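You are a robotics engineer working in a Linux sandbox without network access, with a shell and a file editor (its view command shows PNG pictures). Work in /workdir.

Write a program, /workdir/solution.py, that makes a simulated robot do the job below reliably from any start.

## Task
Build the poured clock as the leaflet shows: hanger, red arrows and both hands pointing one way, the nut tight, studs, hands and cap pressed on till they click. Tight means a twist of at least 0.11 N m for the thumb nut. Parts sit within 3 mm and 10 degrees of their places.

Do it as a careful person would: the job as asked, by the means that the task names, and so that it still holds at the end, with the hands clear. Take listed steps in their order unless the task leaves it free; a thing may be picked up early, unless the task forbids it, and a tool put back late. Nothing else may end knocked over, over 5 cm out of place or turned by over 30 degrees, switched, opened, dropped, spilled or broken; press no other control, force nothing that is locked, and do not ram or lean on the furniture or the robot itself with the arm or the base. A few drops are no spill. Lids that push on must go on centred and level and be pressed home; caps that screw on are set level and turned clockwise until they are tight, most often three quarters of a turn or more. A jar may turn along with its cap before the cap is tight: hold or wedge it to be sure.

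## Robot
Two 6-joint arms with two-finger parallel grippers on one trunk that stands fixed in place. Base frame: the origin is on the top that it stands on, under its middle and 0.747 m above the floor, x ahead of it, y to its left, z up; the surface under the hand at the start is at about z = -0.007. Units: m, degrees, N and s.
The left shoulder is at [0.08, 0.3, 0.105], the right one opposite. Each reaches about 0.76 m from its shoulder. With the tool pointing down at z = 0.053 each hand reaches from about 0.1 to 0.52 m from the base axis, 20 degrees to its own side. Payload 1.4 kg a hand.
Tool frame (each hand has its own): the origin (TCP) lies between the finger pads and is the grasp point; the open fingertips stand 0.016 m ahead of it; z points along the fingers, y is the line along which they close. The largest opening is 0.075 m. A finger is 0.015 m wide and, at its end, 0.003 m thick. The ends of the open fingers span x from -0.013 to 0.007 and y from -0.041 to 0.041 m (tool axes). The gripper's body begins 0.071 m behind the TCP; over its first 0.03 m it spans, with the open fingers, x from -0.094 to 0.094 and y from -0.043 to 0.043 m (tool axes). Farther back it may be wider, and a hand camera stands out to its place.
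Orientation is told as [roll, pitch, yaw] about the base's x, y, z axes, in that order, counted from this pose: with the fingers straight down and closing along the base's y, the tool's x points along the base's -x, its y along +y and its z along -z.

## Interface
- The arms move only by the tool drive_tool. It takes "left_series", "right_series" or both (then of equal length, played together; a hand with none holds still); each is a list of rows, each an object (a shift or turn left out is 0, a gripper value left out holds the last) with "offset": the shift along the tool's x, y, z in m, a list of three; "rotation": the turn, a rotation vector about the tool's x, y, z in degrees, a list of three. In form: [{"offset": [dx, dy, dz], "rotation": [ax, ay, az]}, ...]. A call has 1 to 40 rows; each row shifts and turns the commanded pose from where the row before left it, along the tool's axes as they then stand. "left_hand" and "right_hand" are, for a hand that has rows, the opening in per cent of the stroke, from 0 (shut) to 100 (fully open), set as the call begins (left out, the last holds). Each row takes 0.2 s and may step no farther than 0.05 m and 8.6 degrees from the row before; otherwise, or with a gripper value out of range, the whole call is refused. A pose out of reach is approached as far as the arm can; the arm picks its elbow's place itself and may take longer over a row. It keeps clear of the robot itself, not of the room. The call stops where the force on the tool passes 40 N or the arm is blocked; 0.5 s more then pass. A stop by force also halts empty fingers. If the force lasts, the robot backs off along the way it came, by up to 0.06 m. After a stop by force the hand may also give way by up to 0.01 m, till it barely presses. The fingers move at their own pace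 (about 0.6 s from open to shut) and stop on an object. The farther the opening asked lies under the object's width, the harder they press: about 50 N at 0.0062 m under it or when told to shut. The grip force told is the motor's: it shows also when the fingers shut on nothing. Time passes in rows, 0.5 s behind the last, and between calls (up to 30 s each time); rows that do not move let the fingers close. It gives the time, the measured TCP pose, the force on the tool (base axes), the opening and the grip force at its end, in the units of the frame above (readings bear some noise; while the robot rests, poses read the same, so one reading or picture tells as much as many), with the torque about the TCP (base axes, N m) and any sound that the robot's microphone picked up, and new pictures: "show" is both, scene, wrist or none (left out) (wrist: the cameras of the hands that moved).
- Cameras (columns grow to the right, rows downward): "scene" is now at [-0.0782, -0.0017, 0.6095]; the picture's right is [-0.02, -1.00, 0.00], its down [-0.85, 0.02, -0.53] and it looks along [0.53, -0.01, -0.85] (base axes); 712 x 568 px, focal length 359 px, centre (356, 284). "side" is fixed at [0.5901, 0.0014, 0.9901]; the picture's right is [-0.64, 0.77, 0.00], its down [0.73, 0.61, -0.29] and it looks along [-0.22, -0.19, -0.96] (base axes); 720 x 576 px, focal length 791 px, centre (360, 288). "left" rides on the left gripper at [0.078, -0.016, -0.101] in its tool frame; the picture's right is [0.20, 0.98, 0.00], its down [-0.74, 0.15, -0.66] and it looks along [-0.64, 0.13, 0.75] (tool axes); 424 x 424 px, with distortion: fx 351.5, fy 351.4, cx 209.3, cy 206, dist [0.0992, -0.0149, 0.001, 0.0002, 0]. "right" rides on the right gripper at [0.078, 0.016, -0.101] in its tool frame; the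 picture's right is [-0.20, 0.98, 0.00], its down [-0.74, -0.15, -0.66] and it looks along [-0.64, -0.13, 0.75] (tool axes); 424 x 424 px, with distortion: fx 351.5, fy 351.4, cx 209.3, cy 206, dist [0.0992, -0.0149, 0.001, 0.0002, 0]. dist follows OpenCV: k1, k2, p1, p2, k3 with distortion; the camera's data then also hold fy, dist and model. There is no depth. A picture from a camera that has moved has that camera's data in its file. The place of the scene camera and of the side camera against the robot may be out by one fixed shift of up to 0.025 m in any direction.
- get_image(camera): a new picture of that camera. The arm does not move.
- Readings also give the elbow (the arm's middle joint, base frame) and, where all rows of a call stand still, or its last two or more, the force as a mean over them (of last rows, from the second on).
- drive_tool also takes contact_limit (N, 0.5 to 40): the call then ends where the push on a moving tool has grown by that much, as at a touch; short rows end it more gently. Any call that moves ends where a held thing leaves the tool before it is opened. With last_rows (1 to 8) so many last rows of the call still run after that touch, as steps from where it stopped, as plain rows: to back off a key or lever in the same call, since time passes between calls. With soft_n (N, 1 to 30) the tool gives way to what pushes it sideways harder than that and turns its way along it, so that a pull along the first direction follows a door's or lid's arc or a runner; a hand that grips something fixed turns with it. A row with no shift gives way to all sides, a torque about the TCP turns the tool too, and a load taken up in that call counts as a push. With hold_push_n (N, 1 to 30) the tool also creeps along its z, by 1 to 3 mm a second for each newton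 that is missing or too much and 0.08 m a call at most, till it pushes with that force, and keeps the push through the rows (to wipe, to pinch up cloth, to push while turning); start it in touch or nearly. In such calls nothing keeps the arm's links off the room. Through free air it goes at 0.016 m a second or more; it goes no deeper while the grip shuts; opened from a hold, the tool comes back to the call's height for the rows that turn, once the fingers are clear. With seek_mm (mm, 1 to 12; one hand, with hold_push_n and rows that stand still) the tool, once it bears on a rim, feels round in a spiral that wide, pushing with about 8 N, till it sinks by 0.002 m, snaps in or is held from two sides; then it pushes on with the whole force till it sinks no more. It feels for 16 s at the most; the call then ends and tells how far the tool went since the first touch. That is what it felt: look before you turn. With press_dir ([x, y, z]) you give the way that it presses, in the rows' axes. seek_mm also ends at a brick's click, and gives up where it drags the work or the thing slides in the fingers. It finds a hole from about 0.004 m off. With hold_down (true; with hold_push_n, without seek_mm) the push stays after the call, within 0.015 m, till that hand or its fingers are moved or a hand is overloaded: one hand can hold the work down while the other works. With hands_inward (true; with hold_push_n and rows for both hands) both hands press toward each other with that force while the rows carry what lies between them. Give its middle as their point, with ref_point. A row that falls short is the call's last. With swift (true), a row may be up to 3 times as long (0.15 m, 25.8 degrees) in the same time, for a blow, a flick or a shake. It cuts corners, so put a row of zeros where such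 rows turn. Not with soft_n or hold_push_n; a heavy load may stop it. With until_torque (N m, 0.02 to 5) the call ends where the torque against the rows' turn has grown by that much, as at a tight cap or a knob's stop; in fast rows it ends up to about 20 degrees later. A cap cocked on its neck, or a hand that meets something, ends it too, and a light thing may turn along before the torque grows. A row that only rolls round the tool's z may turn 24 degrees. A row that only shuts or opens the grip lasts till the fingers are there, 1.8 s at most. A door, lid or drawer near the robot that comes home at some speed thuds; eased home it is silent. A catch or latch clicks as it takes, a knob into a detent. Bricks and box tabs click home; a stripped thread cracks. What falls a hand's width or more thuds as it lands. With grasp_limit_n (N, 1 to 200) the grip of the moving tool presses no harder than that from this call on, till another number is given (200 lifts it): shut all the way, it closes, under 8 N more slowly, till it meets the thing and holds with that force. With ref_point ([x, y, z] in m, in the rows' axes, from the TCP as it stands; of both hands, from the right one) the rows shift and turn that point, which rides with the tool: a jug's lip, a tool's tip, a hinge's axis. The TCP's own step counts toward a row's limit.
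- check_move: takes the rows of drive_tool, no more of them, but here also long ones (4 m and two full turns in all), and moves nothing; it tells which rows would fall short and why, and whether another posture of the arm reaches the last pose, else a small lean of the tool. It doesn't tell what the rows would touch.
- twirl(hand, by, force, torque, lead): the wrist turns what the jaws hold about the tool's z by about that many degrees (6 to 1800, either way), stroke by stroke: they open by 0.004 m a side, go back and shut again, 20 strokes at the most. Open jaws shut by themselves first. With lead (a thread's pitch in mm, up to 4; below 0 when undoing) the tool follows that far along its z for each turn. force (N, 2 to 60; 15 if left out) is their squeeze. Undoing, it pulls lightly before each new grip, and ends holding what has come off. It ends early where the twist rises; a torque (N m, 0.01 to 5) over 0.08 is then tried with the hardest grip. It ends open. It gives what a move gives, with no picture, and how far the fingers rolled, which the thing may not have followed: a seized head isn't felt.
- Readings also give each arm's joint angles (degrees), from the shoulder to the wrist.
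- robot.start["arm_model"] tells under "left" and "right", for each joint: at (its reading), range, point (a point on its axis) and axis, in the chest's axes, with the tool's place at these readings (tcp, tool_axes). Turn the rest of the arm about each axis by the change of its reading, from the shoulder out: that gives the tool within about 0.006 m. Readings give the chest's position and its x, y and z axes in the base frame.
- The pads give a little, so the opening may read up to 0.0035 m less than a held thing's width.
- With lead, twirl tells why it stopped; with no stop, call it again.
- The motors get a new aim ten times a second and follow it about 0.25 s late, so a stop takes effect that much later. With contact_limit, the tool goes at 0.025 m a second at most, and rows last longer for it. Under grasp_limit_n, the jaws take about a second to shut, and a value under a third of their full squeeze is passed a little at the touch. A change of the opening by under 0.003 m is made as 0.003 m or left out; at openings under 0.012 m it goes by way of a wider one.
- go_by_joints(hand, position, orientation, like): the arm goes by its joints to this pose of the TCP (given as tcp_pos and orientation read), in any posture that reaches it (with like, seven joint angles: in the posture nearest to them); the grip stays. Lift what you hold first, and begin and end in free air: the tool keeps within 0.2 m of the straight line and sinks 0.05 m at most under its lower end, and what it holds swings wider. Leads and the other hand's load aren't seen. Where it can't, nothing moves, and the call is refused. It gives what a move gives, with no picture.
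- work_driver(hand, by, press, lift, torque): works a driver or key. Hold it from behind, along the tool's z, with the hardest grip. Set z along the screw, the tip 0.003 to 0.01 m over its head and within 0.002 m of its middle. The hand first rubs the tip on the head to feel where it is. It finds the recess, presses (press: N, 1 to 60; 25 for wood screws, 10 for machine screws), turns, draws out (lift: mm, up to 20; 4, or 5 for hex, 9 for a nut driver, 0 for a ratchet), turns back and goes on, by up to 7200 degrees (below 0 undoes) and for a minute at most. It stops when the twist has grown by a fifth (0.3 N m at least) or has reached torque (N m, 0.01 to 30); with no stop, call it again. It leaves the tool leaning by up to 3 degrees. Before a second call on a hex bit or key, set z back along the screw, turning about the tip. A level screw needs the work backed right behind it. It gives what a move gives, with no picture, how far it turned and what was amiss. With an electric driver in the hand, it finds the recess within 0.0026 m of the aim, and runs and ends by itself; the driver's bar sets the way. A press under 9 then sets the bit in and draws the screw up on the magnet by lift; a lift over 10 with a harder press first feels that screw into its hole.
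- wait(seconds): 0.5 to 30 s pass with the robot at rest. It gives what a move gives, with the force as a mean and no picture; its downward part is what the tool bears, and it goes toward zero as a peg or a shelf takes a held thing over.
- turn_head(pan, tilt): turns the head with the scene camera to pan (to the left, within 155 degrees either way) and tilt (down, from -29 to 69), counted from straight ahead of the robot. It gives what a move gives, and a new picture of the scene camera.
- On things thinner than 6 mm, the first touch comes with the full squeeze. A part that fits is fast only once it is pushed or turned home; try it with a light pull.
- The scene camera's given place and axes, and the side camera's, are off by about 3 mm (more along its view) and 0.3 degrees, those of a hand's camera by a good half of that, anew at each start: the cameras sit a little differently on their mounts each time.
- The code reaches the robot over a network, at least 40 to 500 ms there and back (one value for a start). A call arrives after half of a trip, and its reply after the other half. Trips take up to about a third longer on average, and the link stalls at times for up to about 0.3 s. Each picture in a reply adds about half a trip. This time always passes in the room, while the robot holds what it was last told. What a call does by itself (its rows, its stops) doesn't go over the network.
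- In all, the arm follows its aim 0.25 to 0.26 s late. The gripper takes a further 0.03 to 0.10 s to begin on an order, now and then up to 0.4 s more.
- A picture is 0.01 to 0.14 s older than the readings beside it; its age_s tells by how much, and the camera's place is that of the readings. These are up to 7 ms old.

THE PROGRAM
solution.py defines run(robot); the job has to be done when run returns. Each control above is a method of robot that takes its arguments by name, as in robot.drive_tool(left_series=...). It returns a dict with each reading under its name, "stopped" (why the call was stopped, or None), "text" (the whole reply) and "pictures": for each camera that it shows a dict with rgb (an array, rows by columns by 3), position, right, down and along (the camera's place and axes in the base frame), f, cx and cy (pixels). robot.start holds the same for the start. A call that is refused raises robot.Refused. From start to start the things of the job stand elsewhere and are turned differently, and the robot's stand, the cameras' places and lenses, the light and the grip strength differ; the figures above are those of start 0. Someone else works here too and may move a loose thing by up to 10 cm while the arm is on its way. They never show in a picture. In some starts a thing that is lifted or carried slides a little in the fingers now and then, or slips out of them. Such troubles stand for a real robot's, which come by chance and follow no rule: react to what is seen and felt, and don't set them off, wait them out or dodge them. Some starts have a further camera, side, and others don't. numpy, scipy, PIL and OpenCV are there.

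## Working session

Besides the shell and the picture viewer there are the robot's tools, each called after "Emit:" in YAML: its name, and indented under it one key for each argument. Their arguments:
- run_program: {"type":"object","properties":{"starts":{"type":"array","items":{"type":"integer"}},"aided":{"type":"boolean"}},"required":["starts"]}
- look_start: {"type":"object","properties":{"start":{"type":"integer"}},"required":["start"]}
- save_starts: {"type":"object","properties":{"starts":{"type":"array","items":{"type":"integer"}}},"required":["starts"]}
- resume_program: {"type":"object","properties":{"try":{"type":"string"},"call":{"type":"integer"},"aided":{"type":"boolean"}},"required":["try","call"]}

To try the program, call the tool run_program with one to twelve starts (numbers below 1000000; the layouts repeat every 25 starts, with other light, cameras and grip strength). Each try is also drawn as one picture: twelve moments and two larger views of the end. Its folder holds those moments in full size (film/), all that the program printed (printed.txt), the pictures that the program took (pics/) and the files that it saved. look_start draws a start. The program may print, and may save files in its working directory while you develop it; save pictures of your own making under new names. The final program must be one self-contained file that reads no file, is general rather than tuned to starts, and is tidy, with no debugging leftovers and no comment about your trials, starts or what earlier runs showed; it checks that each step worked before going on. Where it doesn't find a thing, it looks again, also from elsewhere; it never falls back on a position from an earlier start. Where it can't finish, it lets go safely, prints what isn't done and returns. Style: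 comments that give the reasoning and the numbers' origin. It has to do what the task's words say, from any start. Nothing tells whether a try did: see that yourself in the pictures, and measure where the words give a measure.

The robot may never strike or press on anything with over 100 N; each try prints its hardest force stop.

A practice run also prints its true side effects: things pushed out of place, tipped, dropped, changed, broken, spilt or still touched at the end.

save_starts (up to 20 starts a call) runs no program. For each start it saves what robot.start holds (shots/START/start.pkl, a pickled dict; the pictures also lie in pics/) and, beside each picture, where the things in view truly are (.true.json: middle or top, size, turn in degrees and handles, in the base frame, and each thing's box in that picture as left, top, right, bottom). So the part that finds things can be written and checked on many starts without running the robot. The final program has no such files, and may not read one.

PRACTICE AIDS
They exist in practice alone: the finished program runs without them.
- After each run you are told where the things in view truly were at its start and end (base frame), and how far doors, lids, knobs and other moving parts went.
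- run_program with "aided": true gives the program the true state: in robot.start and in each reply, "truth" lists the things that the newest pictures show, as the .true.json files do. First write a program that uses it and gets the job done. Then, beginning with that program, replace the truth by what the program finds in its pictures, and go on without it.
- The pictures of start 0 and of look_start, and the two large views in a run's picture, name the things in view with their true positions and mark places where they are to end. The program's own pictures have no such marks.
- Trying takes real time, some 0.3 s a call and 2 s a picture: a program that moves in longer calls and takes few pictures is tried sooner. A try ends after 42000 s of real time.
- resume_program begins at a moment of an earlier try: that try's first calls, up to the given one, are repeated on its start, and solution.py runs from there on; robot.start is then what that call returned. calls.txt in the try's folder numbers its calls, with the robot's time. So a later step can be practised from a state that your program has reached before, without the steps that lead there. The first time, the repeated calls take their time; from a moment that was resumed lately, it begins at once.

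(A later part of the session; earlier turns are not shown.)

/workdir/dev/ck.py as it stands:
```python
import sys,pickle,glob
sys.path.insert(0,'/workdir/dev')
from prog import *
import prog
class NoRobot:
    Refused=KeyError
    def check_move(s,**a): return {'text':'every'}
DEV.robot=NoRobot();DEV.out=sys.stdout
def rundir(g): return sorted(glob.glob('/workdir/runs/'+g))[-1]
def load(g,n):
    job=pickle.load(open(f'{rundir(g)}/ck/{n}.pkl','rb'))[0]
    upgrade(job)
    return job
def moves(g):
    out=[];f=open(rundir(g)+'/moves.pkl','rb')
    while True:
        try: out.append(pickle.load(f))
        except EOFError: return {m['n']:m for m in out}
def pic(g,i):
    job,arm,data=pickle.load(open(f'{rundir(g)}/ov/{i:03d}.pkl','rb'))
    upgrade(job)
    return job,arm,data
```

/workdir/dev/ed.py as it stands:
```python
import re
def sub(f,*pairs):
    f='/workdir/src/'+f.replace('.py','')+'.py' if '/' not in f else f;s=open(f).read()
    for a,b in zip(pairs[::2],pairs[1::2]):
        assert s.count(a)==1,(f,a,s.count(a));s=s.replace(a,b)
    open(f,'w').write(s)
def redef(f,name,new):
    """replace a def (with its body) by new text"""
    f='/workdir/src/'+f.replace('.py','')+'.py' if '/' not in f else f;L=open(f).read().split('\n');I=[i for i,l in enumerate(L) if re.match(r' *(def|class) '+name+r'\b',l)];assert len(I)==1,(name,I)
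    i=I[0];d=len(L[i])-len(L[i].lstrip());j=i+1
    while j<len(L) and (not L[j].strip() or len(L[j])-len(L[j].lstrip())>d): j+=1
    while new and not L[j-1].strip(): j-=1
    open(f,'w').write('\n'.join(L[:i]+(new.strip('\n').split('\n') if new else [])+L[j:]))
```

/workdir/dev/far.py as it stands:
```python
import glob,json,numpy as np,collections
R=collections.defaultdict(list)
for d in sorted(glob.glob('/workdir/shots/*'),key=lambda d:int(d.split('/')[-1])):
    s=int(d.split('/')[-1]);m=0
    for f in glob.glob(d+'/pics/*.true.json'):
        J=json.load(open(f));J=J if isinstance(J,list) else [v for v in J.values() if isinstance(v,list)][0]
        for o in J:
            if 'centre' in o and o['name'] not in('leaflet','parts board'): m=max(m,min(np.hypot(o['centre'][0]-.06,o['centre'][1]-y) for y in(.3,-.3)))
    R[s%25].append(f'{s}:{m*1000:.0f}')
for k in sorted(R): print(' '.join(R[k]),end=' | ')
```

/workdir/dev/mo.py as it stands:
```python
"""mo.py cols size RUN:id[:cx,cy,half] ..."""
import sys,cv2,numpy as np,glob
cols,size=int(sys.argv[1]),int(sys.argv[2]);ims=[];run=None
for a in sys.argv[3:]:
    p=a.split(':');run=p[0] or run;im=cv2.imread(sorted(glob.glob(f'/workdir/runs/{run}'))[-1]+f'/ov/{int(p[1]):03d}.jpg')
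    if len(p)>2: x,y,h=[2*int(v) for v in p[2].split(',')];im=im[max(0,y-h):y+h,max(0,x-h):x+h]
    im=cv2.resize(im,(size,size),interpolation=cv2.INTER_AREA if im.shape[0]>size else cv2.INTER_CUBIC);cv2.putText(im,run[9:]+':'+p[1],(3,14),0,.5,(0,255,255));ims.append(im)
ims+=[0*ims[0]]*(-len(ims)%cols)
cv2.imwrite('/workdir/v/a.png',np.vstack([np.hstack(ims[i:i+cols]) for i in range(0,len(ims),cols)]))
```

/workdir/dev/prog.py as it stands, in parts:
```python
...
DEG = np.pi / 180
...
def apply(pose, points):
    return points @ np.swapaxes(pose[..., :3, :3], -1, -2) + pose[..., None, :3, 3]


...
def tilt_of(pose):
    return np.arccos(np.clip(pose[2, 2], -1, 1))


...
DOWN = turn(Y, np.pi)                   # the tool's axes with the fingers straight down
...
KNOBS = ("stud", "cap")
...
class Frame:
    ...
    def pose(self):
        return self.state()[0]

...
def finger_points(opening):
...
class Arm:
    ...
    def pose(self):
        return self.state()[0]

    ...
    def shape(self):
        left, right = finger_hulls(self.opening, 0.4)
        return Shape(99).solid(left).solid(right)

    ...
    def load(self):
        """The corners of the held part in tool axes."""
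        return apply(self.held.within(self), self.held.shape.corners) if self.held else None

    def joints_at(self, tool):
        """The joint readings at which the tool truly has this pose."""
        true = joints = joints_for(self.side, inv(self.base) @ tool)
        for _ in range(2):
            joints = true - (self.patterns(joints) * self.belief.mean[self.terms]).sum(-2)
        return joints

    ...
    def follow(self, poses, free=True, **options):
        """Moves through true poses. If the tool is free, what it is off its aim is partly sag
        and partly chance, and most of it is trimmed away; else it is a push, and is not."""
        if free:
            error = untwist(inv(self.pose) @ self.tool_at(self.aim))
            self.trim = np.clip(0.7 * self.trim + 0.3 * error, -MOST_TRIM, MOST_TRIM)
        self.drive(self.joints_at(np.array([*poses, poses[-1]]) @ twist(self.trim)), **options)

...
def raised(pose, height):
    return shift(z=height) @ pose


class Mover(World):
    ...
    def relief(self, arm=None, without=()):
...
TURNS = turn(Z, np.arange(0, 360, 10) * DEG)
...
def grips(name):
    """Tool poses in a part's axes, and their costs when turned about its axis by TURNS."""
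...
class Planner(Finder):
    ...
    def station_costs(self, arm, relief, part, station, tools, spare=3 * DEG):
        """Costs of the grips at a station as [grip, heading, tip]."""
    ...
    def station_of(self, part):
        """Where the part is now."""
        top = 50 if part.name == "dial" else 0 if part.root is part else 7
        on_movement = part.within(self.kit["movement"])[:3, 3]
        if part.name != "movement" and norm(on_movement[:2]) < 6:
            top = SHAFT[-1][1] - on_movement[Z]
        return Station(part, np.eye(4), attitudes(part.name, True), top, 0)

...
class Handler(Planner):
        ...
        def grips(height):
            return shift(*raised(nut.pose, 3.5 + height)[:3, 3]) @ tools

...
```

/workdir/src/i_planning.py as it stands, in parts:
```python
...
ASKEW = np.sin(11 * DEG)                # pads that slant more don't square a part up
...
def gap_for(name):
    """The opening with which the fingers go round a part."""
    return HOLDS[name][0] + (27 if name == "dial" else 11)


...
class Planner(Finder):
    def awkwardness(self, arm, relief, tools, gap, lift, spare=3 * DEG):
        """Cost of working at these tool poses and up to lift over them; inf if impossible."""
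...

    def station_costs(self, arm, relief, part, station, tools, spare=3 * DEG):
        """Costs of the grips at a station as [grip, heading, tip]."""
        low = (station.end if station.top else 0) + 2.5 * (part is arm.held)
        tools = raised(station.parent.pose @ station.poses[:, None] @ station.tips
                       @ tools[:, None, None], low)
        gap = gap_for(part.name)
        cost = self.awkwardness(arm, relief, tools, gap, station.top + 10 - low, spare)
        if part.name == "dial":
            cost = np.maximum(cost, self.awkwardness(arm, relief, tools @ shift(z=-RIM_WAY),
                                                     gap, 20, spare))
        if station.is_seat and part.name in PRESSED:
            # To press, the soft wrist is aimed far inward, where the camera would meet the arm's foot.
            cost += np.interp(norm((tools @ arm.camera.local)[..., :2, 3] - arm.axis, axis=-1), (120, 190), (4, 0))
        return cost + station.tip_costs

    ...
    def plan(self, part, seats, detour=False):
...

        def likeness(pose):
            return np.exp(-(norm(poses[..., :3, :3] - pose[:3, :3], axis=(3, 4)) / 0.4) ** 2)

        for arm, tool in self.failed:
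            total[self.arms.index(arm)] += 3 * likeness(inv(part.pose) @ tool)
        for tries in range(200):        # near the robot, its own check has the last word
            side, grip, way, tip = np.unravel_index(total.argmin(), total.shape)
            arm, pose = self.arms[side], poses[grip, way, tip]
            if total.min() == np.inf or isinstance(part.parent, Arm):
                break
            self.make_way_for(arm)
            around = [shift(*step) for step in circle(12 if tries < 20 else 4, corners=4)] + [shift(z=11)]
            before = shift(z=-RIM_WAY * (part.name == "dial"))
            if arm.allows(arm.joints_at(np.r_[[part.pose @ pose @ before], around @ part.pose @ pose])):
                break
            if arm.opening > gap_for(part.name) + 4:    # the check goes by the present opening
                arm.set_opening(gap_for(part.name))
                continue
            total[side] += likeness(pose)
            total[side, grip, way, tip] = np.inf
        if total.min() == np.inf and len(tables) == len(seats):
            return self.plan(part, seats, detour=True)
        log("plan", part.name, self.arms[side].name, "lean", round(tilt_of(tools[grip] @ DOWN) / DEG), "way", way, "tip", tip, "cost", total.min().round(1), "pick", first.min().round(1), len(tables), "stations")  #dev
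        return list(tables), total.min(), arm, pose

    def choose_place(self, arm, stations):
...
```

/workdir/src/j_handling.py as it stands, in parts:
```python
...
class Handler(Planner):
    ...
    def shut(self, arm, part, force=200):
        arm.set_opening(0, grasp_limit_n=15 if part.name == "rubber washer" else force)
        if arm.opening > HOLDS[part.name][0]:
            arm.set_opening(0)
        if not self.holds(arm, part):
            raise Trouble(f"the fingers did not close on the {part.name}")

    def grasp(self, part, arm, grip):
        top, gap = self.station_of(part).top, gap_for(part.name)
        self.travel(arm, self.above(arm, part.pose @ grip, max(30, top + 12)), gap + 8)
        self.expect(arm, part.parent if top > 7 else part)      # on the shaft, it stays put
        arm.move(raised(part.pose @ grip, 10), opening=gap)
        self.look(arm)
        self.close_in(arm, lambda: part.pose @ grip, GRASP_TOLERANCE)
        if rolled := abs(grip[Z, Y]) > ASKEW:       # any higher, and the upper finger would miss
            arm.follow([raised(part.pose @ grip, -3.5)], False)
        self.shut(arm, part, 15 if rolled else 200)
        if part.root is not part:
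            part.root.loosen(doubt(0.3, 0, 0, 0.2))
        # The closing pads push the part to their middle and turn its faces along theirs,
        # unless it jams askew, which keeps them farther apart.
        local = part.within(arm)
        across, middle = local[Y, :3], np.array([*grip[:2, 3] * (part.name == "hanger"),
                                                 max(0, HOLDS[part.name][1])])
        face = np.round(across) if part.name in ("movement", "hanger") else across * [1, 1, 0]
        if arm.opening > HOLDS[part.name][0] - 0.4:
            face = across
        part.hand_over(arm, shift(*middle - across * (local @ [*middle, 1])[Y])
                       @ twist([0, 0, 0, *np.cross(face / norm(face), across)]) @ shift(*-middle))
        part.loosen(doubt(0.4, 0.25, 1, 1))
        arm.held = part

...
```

View /workdir/v/a.png

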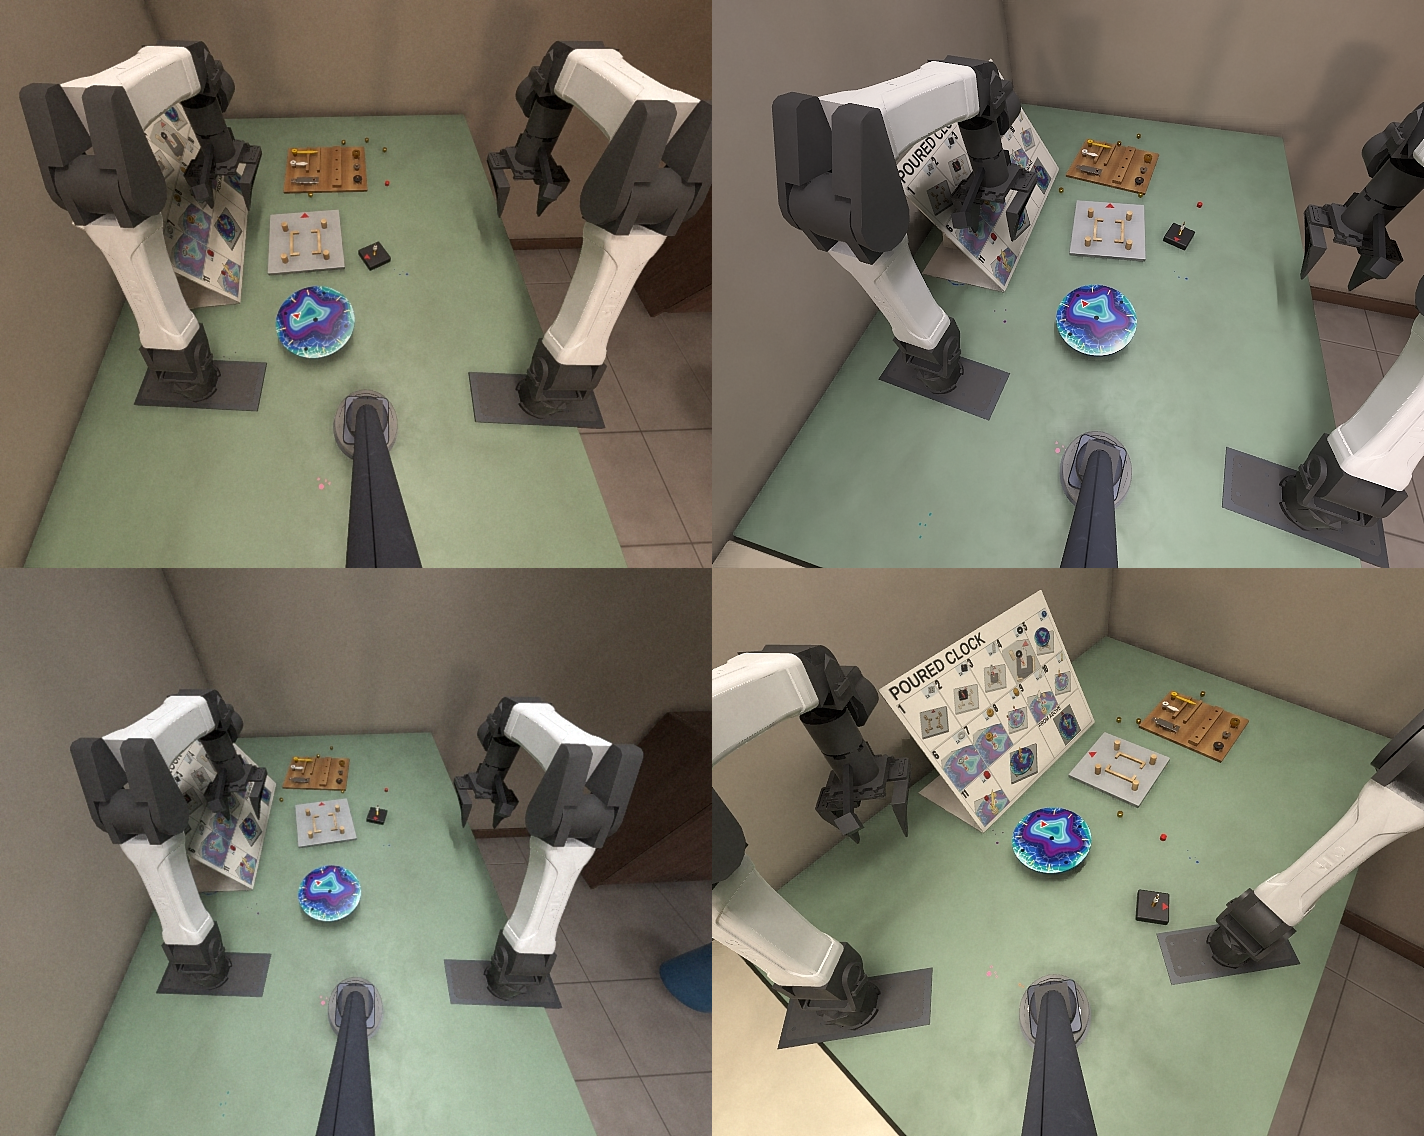

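```bash
cd /workdir/dev; python - <<'X'
import glob,json,numpy as np
for s in (9,17,42,20,15,38,4):
    seen={}
    for f in glob.glob(f'/workdir/shots/{s}/pics/*.true.json'):
        J=json.load(open(f));J=J if isinstance(J,list) else [v for v in J.values() if isinstance(v,list)][0]
        for o in J:
            if 'centre' in o: seen[(o['name'],tuple(np.round(o['centre'][:2],3)))]=o
    print(s,'; '.join(f"{n.split()[0][:4]}{n.split()[-1][:4]} ({c[0]*1e3:.0f},{c[1]*1e3:.0f}) {np.hypot(c[0]-.06,c[1]-.3)*1e3:.0f}/{np.hypot(c[0]-.06,c[1]+.3)*1e3:.0f}" for (n,c),o in sorted(seen.items()) if min(np.hypot(c[0]-.06,c[1]-.3),np.hypot(c[0]-.06,c[1]+.3))>.6))
X
cat t_plan.py; ./E t_plan.py "[9,17,42]"
```

```text
9 hourhand (652,201) 600/776; hourstud (739,-33) 756/730; hourstud (767,88) 738/806; hourstud (780,20) 773/788; minuhand (703,191) 652/809; partboar (653,129) 617/732; redcap (602,-40) 640/601; steewash (650,44) 643/683; thumnut (700,48) 688/728
17 hourhand (751,234) 694/873; hourstud (641,65) 627/686; hourstud (829,169) 780/901; minuhand (801,219) 745/905; rubbwash (682,79) 660/728; steehang (685,218) 630/812; steewash (732,78) 708/771; thumnut (782,76) 756/814
42 hourhand (691,-295) 867/631; hourstud (700,-396) 946/647; hourstud (717,-476) 1017/680; leafleaf (590,14) 602/616; minuhand (715,-341) 916/656
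20 hourhand (674,-390) 924/621; hourstud (660,-251) 815/602; hourstud (731,-499) 1043/700; minuhand (700,-435) 975/654
15 hourhand (670,-293) 851/610; hourstud (738,-355) 943/680; hourstud (752,-440) 1013/706; leafleaf (641,-28) 667/642; minuhand (701,-335) 902/642
38 hourhand (664,-382) 911/610; hourstud (723,-303) 896/663; hourstud (746,-323) 927/686; minuhand (687,-429) 962/640
4 hourhand (693,-383) 931/638; hourstud (675,-299) 859/615; hourstud (738,-337) 930/679; leafleaf (661,3) 670/673; minuhand (719,-428) 982/671
from off import *
import sys
def sim(n,j=None):
    j=j or world(n);out='';t0=time.time()
    if j.kit['dial'].parent: j.note_puck()
    for name in SEATS:
        for p in (sorted(j.studs,key=lambda s:-tilt_of(s.pose)) if name=='stud' else [j.kit[name]]):
            seats=j.seats(p);txt=''
            if p.rests_on(j.table):

              for hop in range(5):
                st,c,a,g=j.plan(p,seats)
                if not np.isfinite(c): txt+=f"X{min(norm(p.pose[:2,3]-[60,y]) for y in(300,-300))/10:.0f}";break
                if hop==0: txt+=f'{c:.0f}'
                T=p.pose@g;tools,_=grips(name);cand=(TURNS[:,None]@tools).reshape(-1,4,4)
                tips=j.station_of(p).tips;cand2=(TURNS[:,None,None]@tips@tools[:,None]).reshape(len(cand),-1,4,4);g0=cand[abs(cand2-g).sum((2,3)).min(1).argmin()]
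                p.put(a,inv(g0),doubt());a.held=p;s,L=j.choose_place(a,st);a.held=None
                if s is None: txt+='?';break
                txt+=a.name[0]
                if s.is_seat: seats=[s];break
                p.put(s.parent,s.local@turn(Z,yaw_of(L)) if name=='dial' else L,doubt())
            else: txt='-'
            p.put(seats[0].parent,seats[0].local@shift(z=-5.9*(name=='thumb nut')),doubt());j.done.append(p);out+=f'{txt:7s}'
    print(f'{n:4d}',out,f'{time.time()-t0:.0f}s',flush=True)
if __name__=='__main__':
    for n in eval(sys.argv[1]): sim(n)
   9 0l     9ll    2l     4r     2l     8l     X74    X77    1l     22r    4l     8l     3r      7s
  17 6rl    X63    X66    4r     X71    X76    X78    1l     4l     -      24ll   X74    -       6s
  42 2r     2r     1r     4r     1r     2r     4r     2r     1r     7r     4r     21rr   1r      6s
```

Emit:
save_starts:
  starts: [51,52,53,54,55,56,58,60,61,62,63,64,65,66,68,69,70,71,72,73]

```text
shots/51: start.pkl, pics/000_scene.true.json, pics/000_right.true.json, pics/000_left.true.json, pics/000_side.true.json
shots/52: start.pkl, pics/000_scene.true.json, pics/000_right.true.json, pics/000_left.true.json, pics/000_side.true.json
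shots/53: start.pkl, pics/000_scene.true.json, pics/000_right.true.json, pics/000_left.true.json, pics/000_side.true.json
shots/54: start.pkl, pics/000_scene.true.json, pics/000_right.true.json, pics/000_left.true.json, pics/000_side.true.json
shots/55: start.pkl, pics/000_scene.true.json, pics/000_right.true.json, pics/000_left.true.json, pics/000_side.true.json
shots/56: start.pkl, pics/000_scene.true.json, pics/000_right.true.json, pics/000_left.true.json, pics/000_side.true.json
shots/58: start.pkl, pics/000_scene.true.json, pics/000_right.true.json, pics/000_left.true.json, pics/000_side.true.json
shots/60: start.pkl, pics/000_scene.true.json, pics/000_right.true.json, pics/000_left.true.json, pics/000_side.true.json
shots/61: start.pkl, pics/000_scene.true.json, pics/000_right.true.json, pics/000_left.true.json, pics/000_side.true.json
shots/62: start.pkl, pics/000_scene.true.json, pics/000_right.true.json, pics/000_left.true.json, pics/000_side.true.json
shots/63: start.pkl, pics/000_scene.true.json, pics/000_right.true.json, pics/000_left.true.json, pics/000_side.true.json
shots/64: start.pkl, pics/000_scene.true.json, pics/000_right.true.json, pics/000_left.true.json, pics/000_side.true.json
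shots/65: start.pkl, pics/000_scene.true.json, pics/000_right.true.json, pics/000_left.true.json, pics/000_side.true.json
shots/66: start.pkl, pics/000_scene.true.json, pics/000_right.true.json, pics/000_left.true.json, pics/000_side.true.json
shots/68: start.pkl, pics/000_scene.true.json, pics/000_right.true.json, pics/000_left.true.json, pics/000_side.true.json
shots/69: start.pkl, pics/000_scene.true.json, pics/000_right.true.json, pics/000_left.true.json, pics/000_side.true.json
shots/70: start.pkl, pics/000_scene.true.json, pics/000_right.true.json, pics/000_left.true.json, pics/000_side.true.json
shots/71: start.pkl, pics/000_scene.true.json, pics/000_right.true.json, pics/000_left.true.json, pics/000_side.true.json
shots/72: start.pkl, pics/000_scene.true.json, pics/000_right.true.json, pics/000_left.true.json, pics/000_side.true.json
shots/73: start.pkl, pics/000_scene.true.json, pics/000_right.true.json, pics/000_left.true.json, pics/000_side.true.json
```

Emit:
save_starts:
  starts: [74,75,76,77,78,79,80,81,83,84,85,86,87,88,89,90,91,92,93,94]

```text
shots/74: start.pkl, pics/000_scene.true.json, pics/000_right.true.json, pics/000_left.true.json, pics/000_side.true.json
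shots/75: start.pkl, pics/000_scene.true.json, pics/000_right.true.json, pics/000_left.true.json, pics/000_side.true.json
shots/76: start.pkl, pics/000_scene.true.json, pics/000_right.true.json, pics/000_left.true.json, pics/000_side.true.json
shots/77: start.pkl, pics/000_scene.true.json, pics/000_right.true.json, pics/000_left.true.json, pics/000_side.true.json
shots/78: start.pkl, pics/000_scene.true.json, pics/000_right.true.json, pics/000_left.true.json, pics/000_side.true.json
shots/79: start.pkl, pics/000_scene.true.json, pics/000_right.true.json, pics/000_left.true.json, pics/000_side.true.json
shots/80: start.pkl, pics/000_scene.true.json, pics/000_right.true.json, pics/000_left.true.json, pics/000_side.true.json
shots/81: start.pkl, pics/000_scene.true.json, pics/000_right.true.json, pics/000_left.true.json, pics/000_side.true.json
shots/83: start.pkl, pics/000_scene.true.json, pics/000_right.true.json, pics/000_left.true.json, pics/000_side.true.json
shots/84: start.pkl, pics/000_scene.true.json, pics/000_right.true.json, pics/000_left.true.json, pics/000_side.true.json
shots/85: start.pkl, pics/000_scene.true.json, pics/000_right.true.json, pics/000_left.true.json, pics/000_side.true.json
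shots/86: start.pkl, pics/000_scene.true.json, pics/000_right.true.json, pics/000_left.true.json, pics/000_side.true.json
shots/87: start.pkl, pics/000_scene.true.json, pics/000_right.true.json, pics/000_left.true.json, pics/000_side.true.json
shots/88: start.pkl, pics/000_scene.true.json, pics/000_right.true.json, pics/000_left.true.json, pics/000_side.true.json
shots/89: start.pkl, pics/000_scene.true.json, pics/000_right.true.json, pics/000_left.true.json, pics/000_side.true.json
shots/90: start.pkl, pics/000_scene.true.json, pics/000_right.true.json, pics/000_left.true.json, pics/000_side.true.json
shots/91: start.pkl, pics/000_scene.true.json, pics/000_right.true.json, pics/000_left.true.json, pics/000_side.true.json
shots/92: start.pkl, pics/000_scene.true.json, pics/000_right.true.json, pics/000_left.true.json, pics/000_side.true.json
shots/93: start.pkl, pics/000_scene.true.json, pics/000_right.true.json, pics/000_left.true.json, pics/000_side.true.json
shots/94: start.pkl, pics/000_scene.true.json, pics/000_right.true.json, pics/000_left.true.json, pics/000_side.true.json
```

Emit:
save_starts:
  starts: [95,96,97,98,99,100,107,111,113,114,116,120,125,132,136,138,139,141,142,145]

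```text
shots/95: start.pkl, pics/000_scene.true.json, pics/000_right.true.json, pics/000_left.true.json, pics/000_side.true.json
shots/96: start.pkl, pics/000_scene.true.json, pics/000_right.true.json, pics/000_left.true.json, pics/000_side.true.json
shots/97: start.pkl, pics/000_scene.true.json, pics/000_right.true.json, pics/000_left.true.json, pics/000_side.true.json
shots/98: start.pkl, pics/000_scene.true.json, pics/000_right.true.json, pics/000_left.true.json, pics/000_side.true.json
shots/99: start.pkl, pics/000_scene.true.json, pics/000_right.true.json, pics/000_left.true.json, pics/000_side.true.json
shots/100: start.pkl, pics/000_scene.true.json, pics/000_right.true.json, pics/000_left.true.json, pics/000_side.true.json
shots/107: start.pkl, pics/000_scene.true.json, pics/000_right.true.json, pics/000_left.true.json, pics/000_side.true.json
shots/111: start.pkl, pics/000_scene.true.json, pics/000_right.true.json, pics/000_left.true.json, pics/000_side.true.json
shots/113: start.pkl, pics/000_scene.true.json, pics/000_right.true.json, pics/000_left.true.json, pics/000_side.true.json
shots/114: start.pkl, pics/000_scene.true.json, pics/000_right.true.json, pics/000_left.true.json, pics/000_side.true.json
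shots/116: start.pkl, pics/000_scene.true.json, pics/000_right.true.json, pics/000_left.true.json, pics/000_side.true.json
shots/120: start.pkl, pics/000_scene.true.json, pics/000_right.true.json, pics/000_left.true.json, pics/000_side.true.json
shots/125: start.pkl, pics/000_scene.true.json, pics/000_right.true.json, pics/000_left.true.json, pics/000_side.true.json
shots/132: start.pkl, pics/000_scene.true.json, pics/000_right.true.json, pics/000_left.true.json, pics/000_side.true.json
shots/136: start.pkl, pics/000_scene.true.json, pics/000_right.true.json, pics/000_left.true.json, pics/000_side.true.json
shots/138: start.pkl, pics/000_scene.true.json, pics/000_right.true.json, pics/000_left.true.json, pics/000_side.true.json
shots/139: start.pkl, pics/000_scene.true.json, pics/000_right.true.json, pics/000_left.true.json, pics/000_side.true.json
shots/141: start.pkl, pics/000_scene.true.json, pics/000_right.true.json, pics/000_left.true.json, pics/000_side.true.json
shots/142: start.pkl, pics/000_scene.true.json, pics/000_right.true.json, pics/000_left.true.json, pics/000_side.true.json
shots/145: start.pkl, pics/000_scene.true.json, pics/000_right.true.json, pics/000_left.true.json, pics/000_side.true.json
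```

```bash
cd /workdir/dev; python far.py
```

```text
0:597 25:382 50:597 75:597 100:597 125:382 | 1:465 26:465 51:465 76:465 | 2:532 27:532 52:532 77:662 | 3:626 28:626 53:563 78:626 | 4:679 29:679 54:679 79:679 | 5:378 30:378 55:378 80:378 | 6:465 31:465 56:452 81:465 | 7:460 32:527 57:527 82:527 107:441 132:441 1007:337 | 8:466 33:466 58:466 83:466 | 9:773 34:773 59:773 84:453 109:773 1009:773 | 10:413 35:413 60:548 85:548 | 11:458 36:392 61:458 86:458 111:458 136:392 | 12:451 37:451 62:451 87:451 | 13:454 38:686 63:686 88:454 113:686 138:686 | 14:487 39:576 64:487 89:434 114:576 139:487 | 15:706 40:706 65:448 90:706 | 16:551 41:471 66:551 91:680 116:680 141:499 | 17:780 42:680 67:856 92:856 117:680 142:856 1017:856 | 18:432 43:432 68:432 93:432 | 19:425 44:425 69:425 94:425 | 20:700 45:519 70:470 95:519 120:700 145:519 | 21:456 46:456 71:700 96:456 | 22:642 47:642 72:642 97:459 | 23:409 48:409 73:409 98:409 | 24:479 49:479 74:479 99:451 | 
```

```bash
cd /workdir/dev; ./G 062_start20 "call 552" "call 562" cpmt | cut -c1-220; ./E <<'X'
from ck import *
j=load('062_start20',552)
p=[s for s in j.studs if s not in j.done][0]
print(p.pose[:3,3],tilt_of(p.pose))
arm=j.arms[1];rel=j.relief(arm,[p]);here=j.station_of(p);tools,own=grips('stud')
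c=j.station_costs(arm,rel,p,here,tools)
ang=np.r_[0,-44:-7:6, 8:45:6]
for t in range(c.shape[2]):
    if np.isfinite(c[...,t].min()):
        g,w=np.unravel_index(c[...,t].argmin(),c.shape[:2]);T=p.pose@TURNS[w]@here.tips[t]@tools[g]
        print(ang[t],c[...,t].min().round(1),np.isfinite(c[...,t]).sum(),'lean',round(tilt_of(tools[g]@DOWN)/DEG),g,'way',w,(arm.joints_at(T)/DEG).round(), 'y',T[:3,1].round(2),'z',T[:3,2].round(2))
X
sed -n 186,200p ../src/b_shapes.py; sed -n 236,242p ../src/b_shapes.py
```

```text
== put stud call 552 real 1122s
plan stud right lean 44 way 30 tip 13 cost 21.4 pick 19.9 1 stations
c553 r 13r at [724.4 -495.9 51.8] lag [0.6 -2.2 -0.7] F [-3 1 -0] op 31.3 
p183:boar(50 .94 m0.7) stud(46 .98 m2) minu(34 .97 m0.8)
c555 r 3r at [723.9 -493.3 30.7] lag [-0.7 -3.2 -3.6] F [7 -2 0] op 23.2 
p184:boar(89 .83 m1.5) boar(89 .83 m1.5) minu(64 .86 m1.6) stud(46 .91 m0.6) stud(47 .98 m0.5)
c557 r 2r at [724.1 -496.6 22.6] lag [-1.2 -1 -5.4] F [-1 1 1] op 23.2
p185:boar(94 .79 m1.1) boar(95 .81 m1.1) minu(71 .82 m1) minu(71 1.00 m0.5)* stud(47 .94 m0.5) stud(45 .93 m0.2) miss [-0.4 0.4 -1.4]
c559 r 2r at [724.6 -495 21.3] lag [-1.8 -1 -4.6] F [-0 1 1] op 23.2
p186:boar(95 .76 m1.1) boar(94 .74 m1) minu(72 1.00 m1.5) stud(45 .91 m0.5) stud(45 .91 m0.2) miss [-0.3 0.4 0.2]
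c561 r 2r at [724.9 -495.8 21.8] lag [-1.7 -0.8 -8] F [-1 0 1] op 23.2
c562 r 3r at [726.8 -496.4 22.4] lag [-2.6 1.2 -3.9] F [7 -3 0] op 7.8 {'grasp_limit_n': 15, 'right_hand': 0}
TROUBLE the fingers did not close on the stud
== trouble call 562 real 1132s
[ 733.51 -495.71   -0.3 ] 0.0017441251525068468
-44 23.5 14 lean 36 19 way 5 [-17.  67.  42.  20. -18. -76.] y [-0.55  0.46 -0.7 ] z [ 0.81  0.09 -0.58]
38 19.9 12 lean 45 57 way 30 [-17.  66.  46.  15.  10.  52.] y [0.68 0.39 0.62] z [ 0.73 -0.4  -0.56]
44 23.2 26 lean 45 57 way 30 [-18.  63.  55.   5.   7.  55.] y [0.62 0.36 0.69] z [ 0.78 -0.37 -0.51]
    return shape.colour(kind, grid((-13, 13), along), 0, -0.7)


def knob_shape(profile, kind):
    """A stud or the cap: 12 mm wide and round."""
    top = profile[-1][1]
    shape = Shape(1).lathe(profile).colour(kind, circle(5, corners=6), top)
    shape.colour(kind, circle(10, corners=6), profile[0][1])
    return shape.colour(kind, circle(30, corners=8), top - 5, -0.7)


def leaflet_shape():
    """An A3 sheet that leans back on its foot; the origin is under its front edge."""
    foot, top = box(-210, 210, 0, 136), box(-210, 210, 134, 136)
    shape = Shape(6).loft([(foot, 0, False), (top, 265, False)])
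    "hour hand": hand_shape(6, 6.4, 27.7, 40, GREY),
    "minute hand": hand_shape(4.2, 4.4, 47.6, 68, GOLD),
    "stud": knob_shape([(12, 4.6), (12, 12.2), (11.1, 13.3), (9, 13.7)], GOLD)
    .lathe([(3.5, 0), (6, 1.8), (6, 4.6)]),
    "cap": knob_shape([(12, 0), (12, 9), (6, 12.2)], RED),
}
KNOBS = ("stud", "cap")
```

```bash
cd /workdir/dev; ./E <<'X'
from ed import *
sub('i_planning.py','''    def station_costs(self, arm, relief, part, station, tools, spare=3 * DEG):
        """Costs of the grips at a station as [grip, heading, tip]."""
        low = (station.end if station.top else 0) + 2.5 * (part is arm.held)
        tools = raised(station.parent.pose @ station.poses[:, None] @ station.tips
                       @ tools[:, None, None], low)
        gap = gap_for(part.name)
        cost = self.awkwardness(arm, relief, tools, gap, station.top + 10 - low, spare)
''','''    def headroom(self, part, tools):
        """How far these tool poses round a knob have to rise for the lower one of the open
        fingers to clear the table. The hand sinks again as they close."""
        lowest = apply(tools, finger_points(gap_for(part.name))[:12])[..., Z].min(-1)
        return np.clip(self.table.pose[Z, 3] + 0.3 - lowest, 0, 6 * (part.name in KNOBS))

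    def station_costs(self, arm, relief, part, station, tools, spare=3 * DEG):
        """Costs of the grips at a station as [grip, heading, tip]."""
        low = (station.end if station.top else 0) + 2.5 * (part is arm.held)
        tools = raised(station.parent.pose @ station.poses[:, None] @ station.tips
                       @ tools[:, None, None], low)
        rise = self.headroom(part, tools) if station.parent is part else 0
        tools[..., Z, 3] += rise
        gap = gap_for(part.name)
        cost = 2 * rise + self.awkwardness(arm, relief, tools, gap, station.top + 10 - low, spare)
''',
'''            arm, pose = self.arms[side], poses[grip, way, tip]
''','''            arm, tool = self.arms[side], part.pose @ poses[grip, way, tip]
            tool = raised(tool, self.headroom(part, tool))
''',
'''np.r_[[part.pose @ pose @ before], around @ part.pose @ pose]''','''np.r_[[tool @ before], around @ tool]''',
'''        return list(tables), total.min(), arm, pose
''','''        return list(tables), total.min(), arm, inv(part.pose) @ tool
''')
sub('j_handling.py','''        if rolled := abs(grip[Z, Y]) > ASKEW:       # any higher, and the upper finger would miss
            arm.follow([raised(part.pose @ grip, -3.5)], False)
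        self.shut(arm, part, 15 if rolled else 200)
''','''        if rolled := abs((part.pose @ grip)[Z, Y]) > ASKEW:
            # Any higher, and the upper finger would miss; by a knob, the lower one slides on the table.
            arm.follow([raised(part.pose @ grip, -10 if part.name in KNOBS else -3.5)], False)
        self.shut(arm, part, 15 if rolled or abs(grip[Z, Y]) > ASKEW else 200)
''')
X
python build.py run; ./E <<'X'
from ck import *
for n in (552,):
    j=load('062_start20',n)
    p=[s for s in j.studs if s not in j.done][0]
    arm=j.arms[1];rel=j.relief(arm,[p]);here=j.station_of(p);tools,own=grips('stud')
    t0=time.time();c=j.station_costs(arm,rel,p,here,tools);print(time.time()-t0)
    ang=np.r_[0,-44:-7:6, 8:45:6]
    for t in range(c.shape[2]):
        if np.isfinite(c[...,t].min()):
            g,w=np.unravel_index(c[...,t].argmin(),c.shape[:2]);T=p.pose@TURNS[w]@here.tips[t]@tools[g]
            print(ang[t],c[...,t].min().round(1),np.isfinite(c[...,t]).sum(),'lean',round(tilt_of(tools[g]@DOWN)/DEG),g,'way',w,(arm.joints_at(T)/DEG).round(), j.headroom(p,T))
X
ls ../runs/062_start20/ck | sort -n | tail -5; echo "062_start20 552" > resume.txt
```

```text
0.16984915733337402
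-44 23.5 14 lean 36 19 way 5 [-17.  67.  42.  20. -18. -76.] 0.0
38 19.9 12 lean 45 57 way 30 [-17.  66.  46.  15.  10.  52.] 0.0
44 23.2 26 lean 45 57 way 30 [-18.  63.  55.   5.   7.  55.] 0.0
535.pkl
552.pkl
562.pkl
572.pkl
582.pkl
```

Emit:
resume_program:
  try: "062_start20"
  call: 552
  aided: true

```text
start 20: the program ran to its end; ended at 885 s after 44 calls; force stops 0; side effects: none; picture: runs/067_start20/film.png
truly, at the start (base frame, m): clock holder middle [0.496, -0.216, 0.015], turned -40.0 degrees; clock movement middle [0.148, -0.194, 0.027], turned 162.0 degrees; steel hanger middle [0.615, -0.357, 0.017], turned -44.0 degrees; rubber washer middle [0.518, -0.457, 0.018], turned -134.0 degrees; poured dial middle [0.3, -0.035, 0.036], turned -72.0 degrees; steel washer middle [0.554, -0.492, 0.018], turned -134.0 degrees; thumb nut middle [0.59, -0.527, 0.021], turned -134.0 degrees; hour stud middle [0.66, -0.251, 0.006], turned -15.0 degrees; hour stud middle [0.361, -0.185, 0.006], turned -158.0 degrees; hour stud middle [0.731, -0.499, 0.006], turned -61.0 degrees; hour stud middle [0.647, -0.299, 0.006], turned 136.0 degrees; hour hand middle [0.674, -0.39, 0.02], turned 136.0 degrees; minute hand middle [0.7, -0.435, 0.02], turned 136.0 degrees; red cap middle [0.293, -0.258, 0.005], turned 109.0 degrees; wooden puck middle [0.3, -0.035, 0.016], turned -112.0 degrees; leaflet middle [0.578, 0.024, 0.131], turned -43.0 degrees
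truly, at the end (base frame, m): clock holder middle [0.496, -0.216, 0.015], turned -40.0 degrees; clock movement middle [0.488, -0.225, 0.039], turned -40.0 degrees; steel hanger middle [0.503, -0.207, 0.028], turned -41.0 degrees; rubber washer middle [0.487, -0.225, 0.03], turned -101.0 degrees; poured dial middle [0.487, -0.225, 0.034], turned -40.0 degrees; steel washer middle [0.487, -0.226, 0.038], turned -102.0 degrees; thumb nut middle [0.488, -0.225, 0.042], turned -110.0 degrees; hour stud middle [0.441, -0.187, 0.039], turned -43.0 degrees; hour stud middle [0.448, -0.271, 0.039], turned -175.0 degrees; hour stud middle [0.762, -0.489, 0.005], turned -158.0 degrees; hour stud middle [0.533, -0.264, 0.039], turned 106.0 degrees; hour hand middle [0.674, -0.39, 0.02], turned 136.0 degrees; minute hand middle [0.7, -0.435, 0.02], turned 136.0 degrees; red cap middle [0.293, -0.258, 0.005], turned 109.0 degrees
the fingers did not close on the stud
the fingers did not close on the stud
a pose is out of the right arm's reach
Stopping: the stud could not be put in its place.
Not done: stud, hour hand, minute hand, cap
```

```bash
cd /workdir/dev; R=$(ls ../runs | tail -1); echo $R; ./G $R "plan" "held stud|TROUBLE" cpmt | cut -c1-220 | head -40
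```

```text
067_start20
plan stud right lean 44 way 30 tip 13 cost 21.4 pick 19.9 1 stations
c553 r 13r at [722.7 -495.3 50.7] lag [2.3 -2.8 0.4] F [-3 1 -0] op 31.3 
p183:boar(57 .91 m0.7) stud(48 1.00 m1.8) minu(46 .98 m1.4)
c555 r 3r at [724.8 -495.9 31.1] lag [-0.9 -0.6 -3.8] F [4 -2 0] op 23.2 
p184:boar(85 .80 m0.8) boar(82 .87 m0.8) minu(64 .80 m1.1) minu(64 .95 m1.5)* stud(48 .94 m0.7)
c557 r 2r at [724.5 -496.9 22.3] lag [-0.9 1.1 -4.9] F [-8 2 0] op 23.2
p185:boar(94 .80 m1.4) boar(94 .81 m1.2) minu(70 .96 m0.8) stud(47 .94 m0.2) stud(48 .92 m0.2) miss [-0.6 1.4 -1.7]
c559 r 2r at [726.4 -495.2 25] lag [-2.1 -0 -2.2] F [3 -0 1] op 23.2
p186:boar(96 .84 m1.5) minu(69 .93 m1.3) stud(47 .98 m1) miss [-1.4 1.9 -2.6]
c561 r 2r at [724.9 -496.5 21.4] lag [-1.4 0.9 1.2] F [3 -1 1] op 23.2
p187:boar(92 .73 m0.6) boar(91 .69 m0.6) minu(72 .96 m0.6) stud(52 .88 m0.4) stud(51 .86 m0.3) miss [-0.8 1.4 0.2]
c563 r 2r at [726.3 -497 20.4] lag [-3.7 1.7 -14.4] F [-2 1 2] op 23.2
c564 r 3r at [728.3 -495.7 20.2] lag [-4.7 0.9 -9.3] F [-2 0 1] op 0 {'grasp_limit_n': 15, 'right_hand': 0}
TROUBLE the fingers did not close on the stud
```

```bash
cd /workdir/dev; R=067_start20; ./G $R "TROUBLE" "^end" cpmt | cut -c1-200 | head -50; ./E mo.py 3 450 $R:187:212,250,90 :186:212,250,90 :188
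```

```text
TROUBLE the fingers did not close on the stud
== trouble call 564 real 11s
c565 r 3r at [727.6 -496.1 19.1] lag [-3.9 1.4 -8.2] F [-1 -0 -0] op 11.9 
c566 r 11r at [727.2 -496.1 77.3] lag [0.1 0.9 0.1] F [-7 2 -0] op 11.9
c567 r 16r at [422 -218.2 139] lag [-3.2 0.6 2.4] F [2 -0 1] op 74.8 
p188:dial(351 .95 m1.3) hold!(157 .55 m2.4) hold(156 .71 m1.1) boar(117 .93 m2.2) thum(61 1.00 m0.9) stud(32 1.00 m0.7) stud(32 .97 m0.4) move(24 .92 m0.2) stud(24 1.00 m0.3) minu(22 .86 m1.4)
c569 r 5r at [390.1 -224.8 114] lag [-0.6 0.7 1.8] F [3 0 2] op 74.8 
p189:dial(330 .95 m1.1) hold(164 .59 m3.6) hold(168 .83 m0.8)* boar(121 .82 m1.5) boar(122 .81 m1.1) thum(59 .85 m1.3) minu!(42 .74 m0.6) minu(40 .78 m0.1) stud!(31 .45 m2.7) stud(31 .97 m2.8)* stud!(
c571 r 15r at [686.9 -482.7 69.9] lag [-0.3 0.6 -3.8] F [3 -1 -2] op 74.8 
p190:boar(167 .66 m4.6) boar(167 .89 m3.5)* minu(113 .96 m2.2) hour!(25 .40 m0.7) hour!(21 .74 m1.4) stud!(33 .42 m0.5) stud!(32 .62 m0.9) stud!(32 .50 m1.1) stud!(35 .54 m0.6) stud!(37 .49 m1.7) stud
c573 r 20r at [663 -495.2 53.8] lag [0.3 -1.9 0.2] F [-2 1 0] op 74.8 
p191:boar(191 .62 m2.9) boar(180 .84 m1.6)* minu(107 .95 m0.7) stud!(38 .55 m3.6) stud!(29 .66 m3.1) stud!(30 .67 m2.4) stud(33 .79 m2.7) stud(34 .97 m4.4) stud(37 .97 m2.9) stud!(33 .67 m2.7) stud!(2
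stud [738 -497 5] yaw 19 tilt 92 | est [738.3 -495.2 5.6] yaw 111.1 tilt 90
c575 r 17r at [677.4 -490.3 77.7] lag [-0 -0.2 4.8] F [0 0 0] op 74.8 
p192:boar(210 .88 m2) minu(108 .97 m0.9) hour(84 .64 m1.4) hour(83 .88 m1.7)* stud!(34 .59 m1) stud!(33 .52 m2.4) stud!(32 .50 m1.4) stud!(37 .46 m0.4) stud(34 1.00 m2.2) stud(34 1.00 m0.7) stud!(37 .
stud [738 -497 5] yaw 19 tilt 92 | est [739 -494.2 5.5] yaw 111.2 tilt 90
plan stud right lean 42 way 14 tip 7 cost 24.6 pick 19.2 1 stations
c577 r 33r at [728.6 -482.3 59.5] lag [-0.5 -3.9 -8.9] F [-1 1 0] op 30.4 
p193:boar(80 .80 m3.1) boar(83 .82 m3) stud(43 .72 m5.3) stud(41 .88 m1.4)* minu!(16 .74 m5.5) minu!(17 .78 m2.5)
c579 r 4r at [726.3 -485.3 24.7] lag [1 2.4 0.8] F [3 -1 0] op 24.4 
p194:minu(149 .73 m3.6) minu(151 .91 m2.1)* boar(64 .73 m1.6) boar(63 .70 m0.9) stud(38 .71 m3.2) stud(39 .77 m0.9)
c581 r 2r at [726.1 -489.9 21.7] lag [1.1 4 0.4] F [-5 0 1] op 24.4
p195:minu(153 .92 m1.9) boar(61 .72 m0.7) boar(61 .75 m0.7) stud!(38 .63 m1) stud(39 .85 m0.6)* miss [0.7 5.6 -1.0]
c583 r 2r at [727.2 -488.1 23] lag [0.8 6.5 -0.1] F [8 -2 0] op 24.4
p196:minu(156 .90 m1.2) boar(59 .71 m0.8) boar(59 .69 m0.2) stud(37 .84 m1.2) miss [0.6 5.6 -0.8]
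c585 r 2r at [727.9 -485.5 21.8] lag [0.3 6.5 0.2] F [-1 0 -1] op 24.4
p197:minu(153 .87 m2.2) boar(58 .66 m0.5) boar(59 .66 m0.2) stud(40 .80 m1.1) stud(38 .82 m0.4) miss [0.6 5.7 -0.6]
c587 r 2r at [728.3 -480.5 22] lag [-0.6 4.1 0.1] F [0 0 -0] op 24.4
p198:minu(153 .92 m1.8) boar!(55 .73 m0.9) boar(55 .76 m0.3) stud(37 .84 m1.1) miss [0.1 0.9 -0.7]
c589 r 2r at [729.3 -483.8 21.2] lag [-2.1 5.1 -11.8] F [1 -0 2] op 24.4
c590 r 3r at [729.1 -482.6 14.8] lag [-1.9 2.6 -3.3] F [7 -0 2] op 0 {'grasp_limit_n': 15, 'right_hand': 0}
TROUBLE the fingers did not close on the stud
== trouble call 590 real 46s
c591 r 3r at [731.6 -480 19.1] lag [-4.2 1.1 -7.3] F [-1 0 -0] op 11.9 
TROUBLE a pose is out of the right arm's reach
== trouble call 591 real 46s
c592 r 3r at [733 -478.7 22.2] lag [-5.5 0.4 -10.3] F [2 0 2] op 23.8 
c593 r 3r at [734.6 -477.1 27] lag [-6.9 -0.5 -15.1] F [-3 0 2] op 36 
c594 r 11r at [728.6 -463.8 84.9] lag [-1.5 -1.3 2] F [-2 0 0] op 36
c596 r 18r at [267.8 -299.6 397.4] lag [-0.6 0.4 -3.9] F [0 -1 2] op 36
end 596 calls 198 pictures real 52s
```

View /workdir/v/a.png

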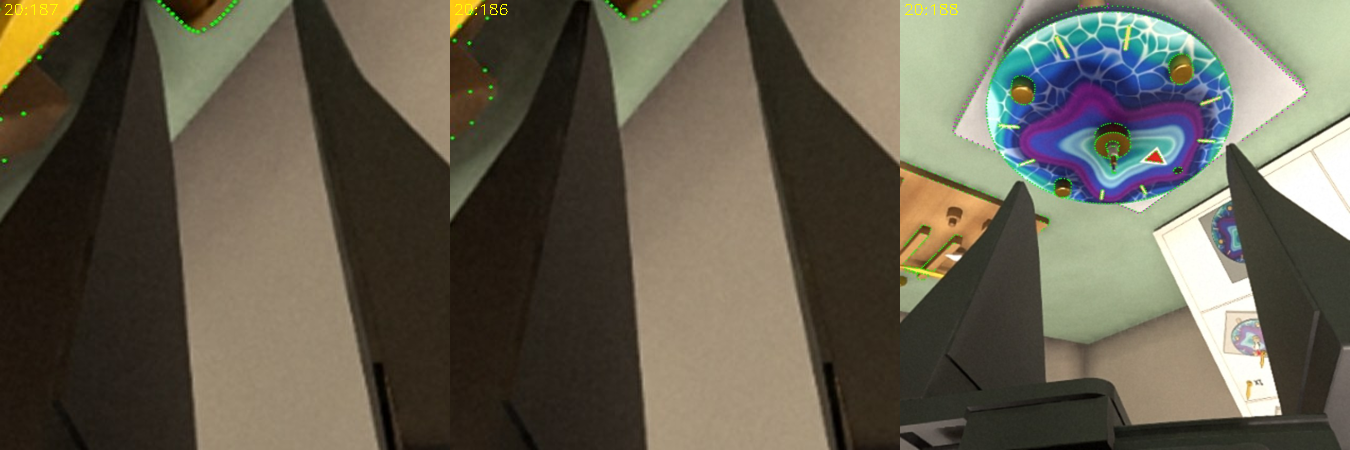

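```bash
cd /workdir/dev; R=067_start20; ./E mo.py 3 450 $R:187:200,140,70 :193 :198
```

```text
(no output)
```

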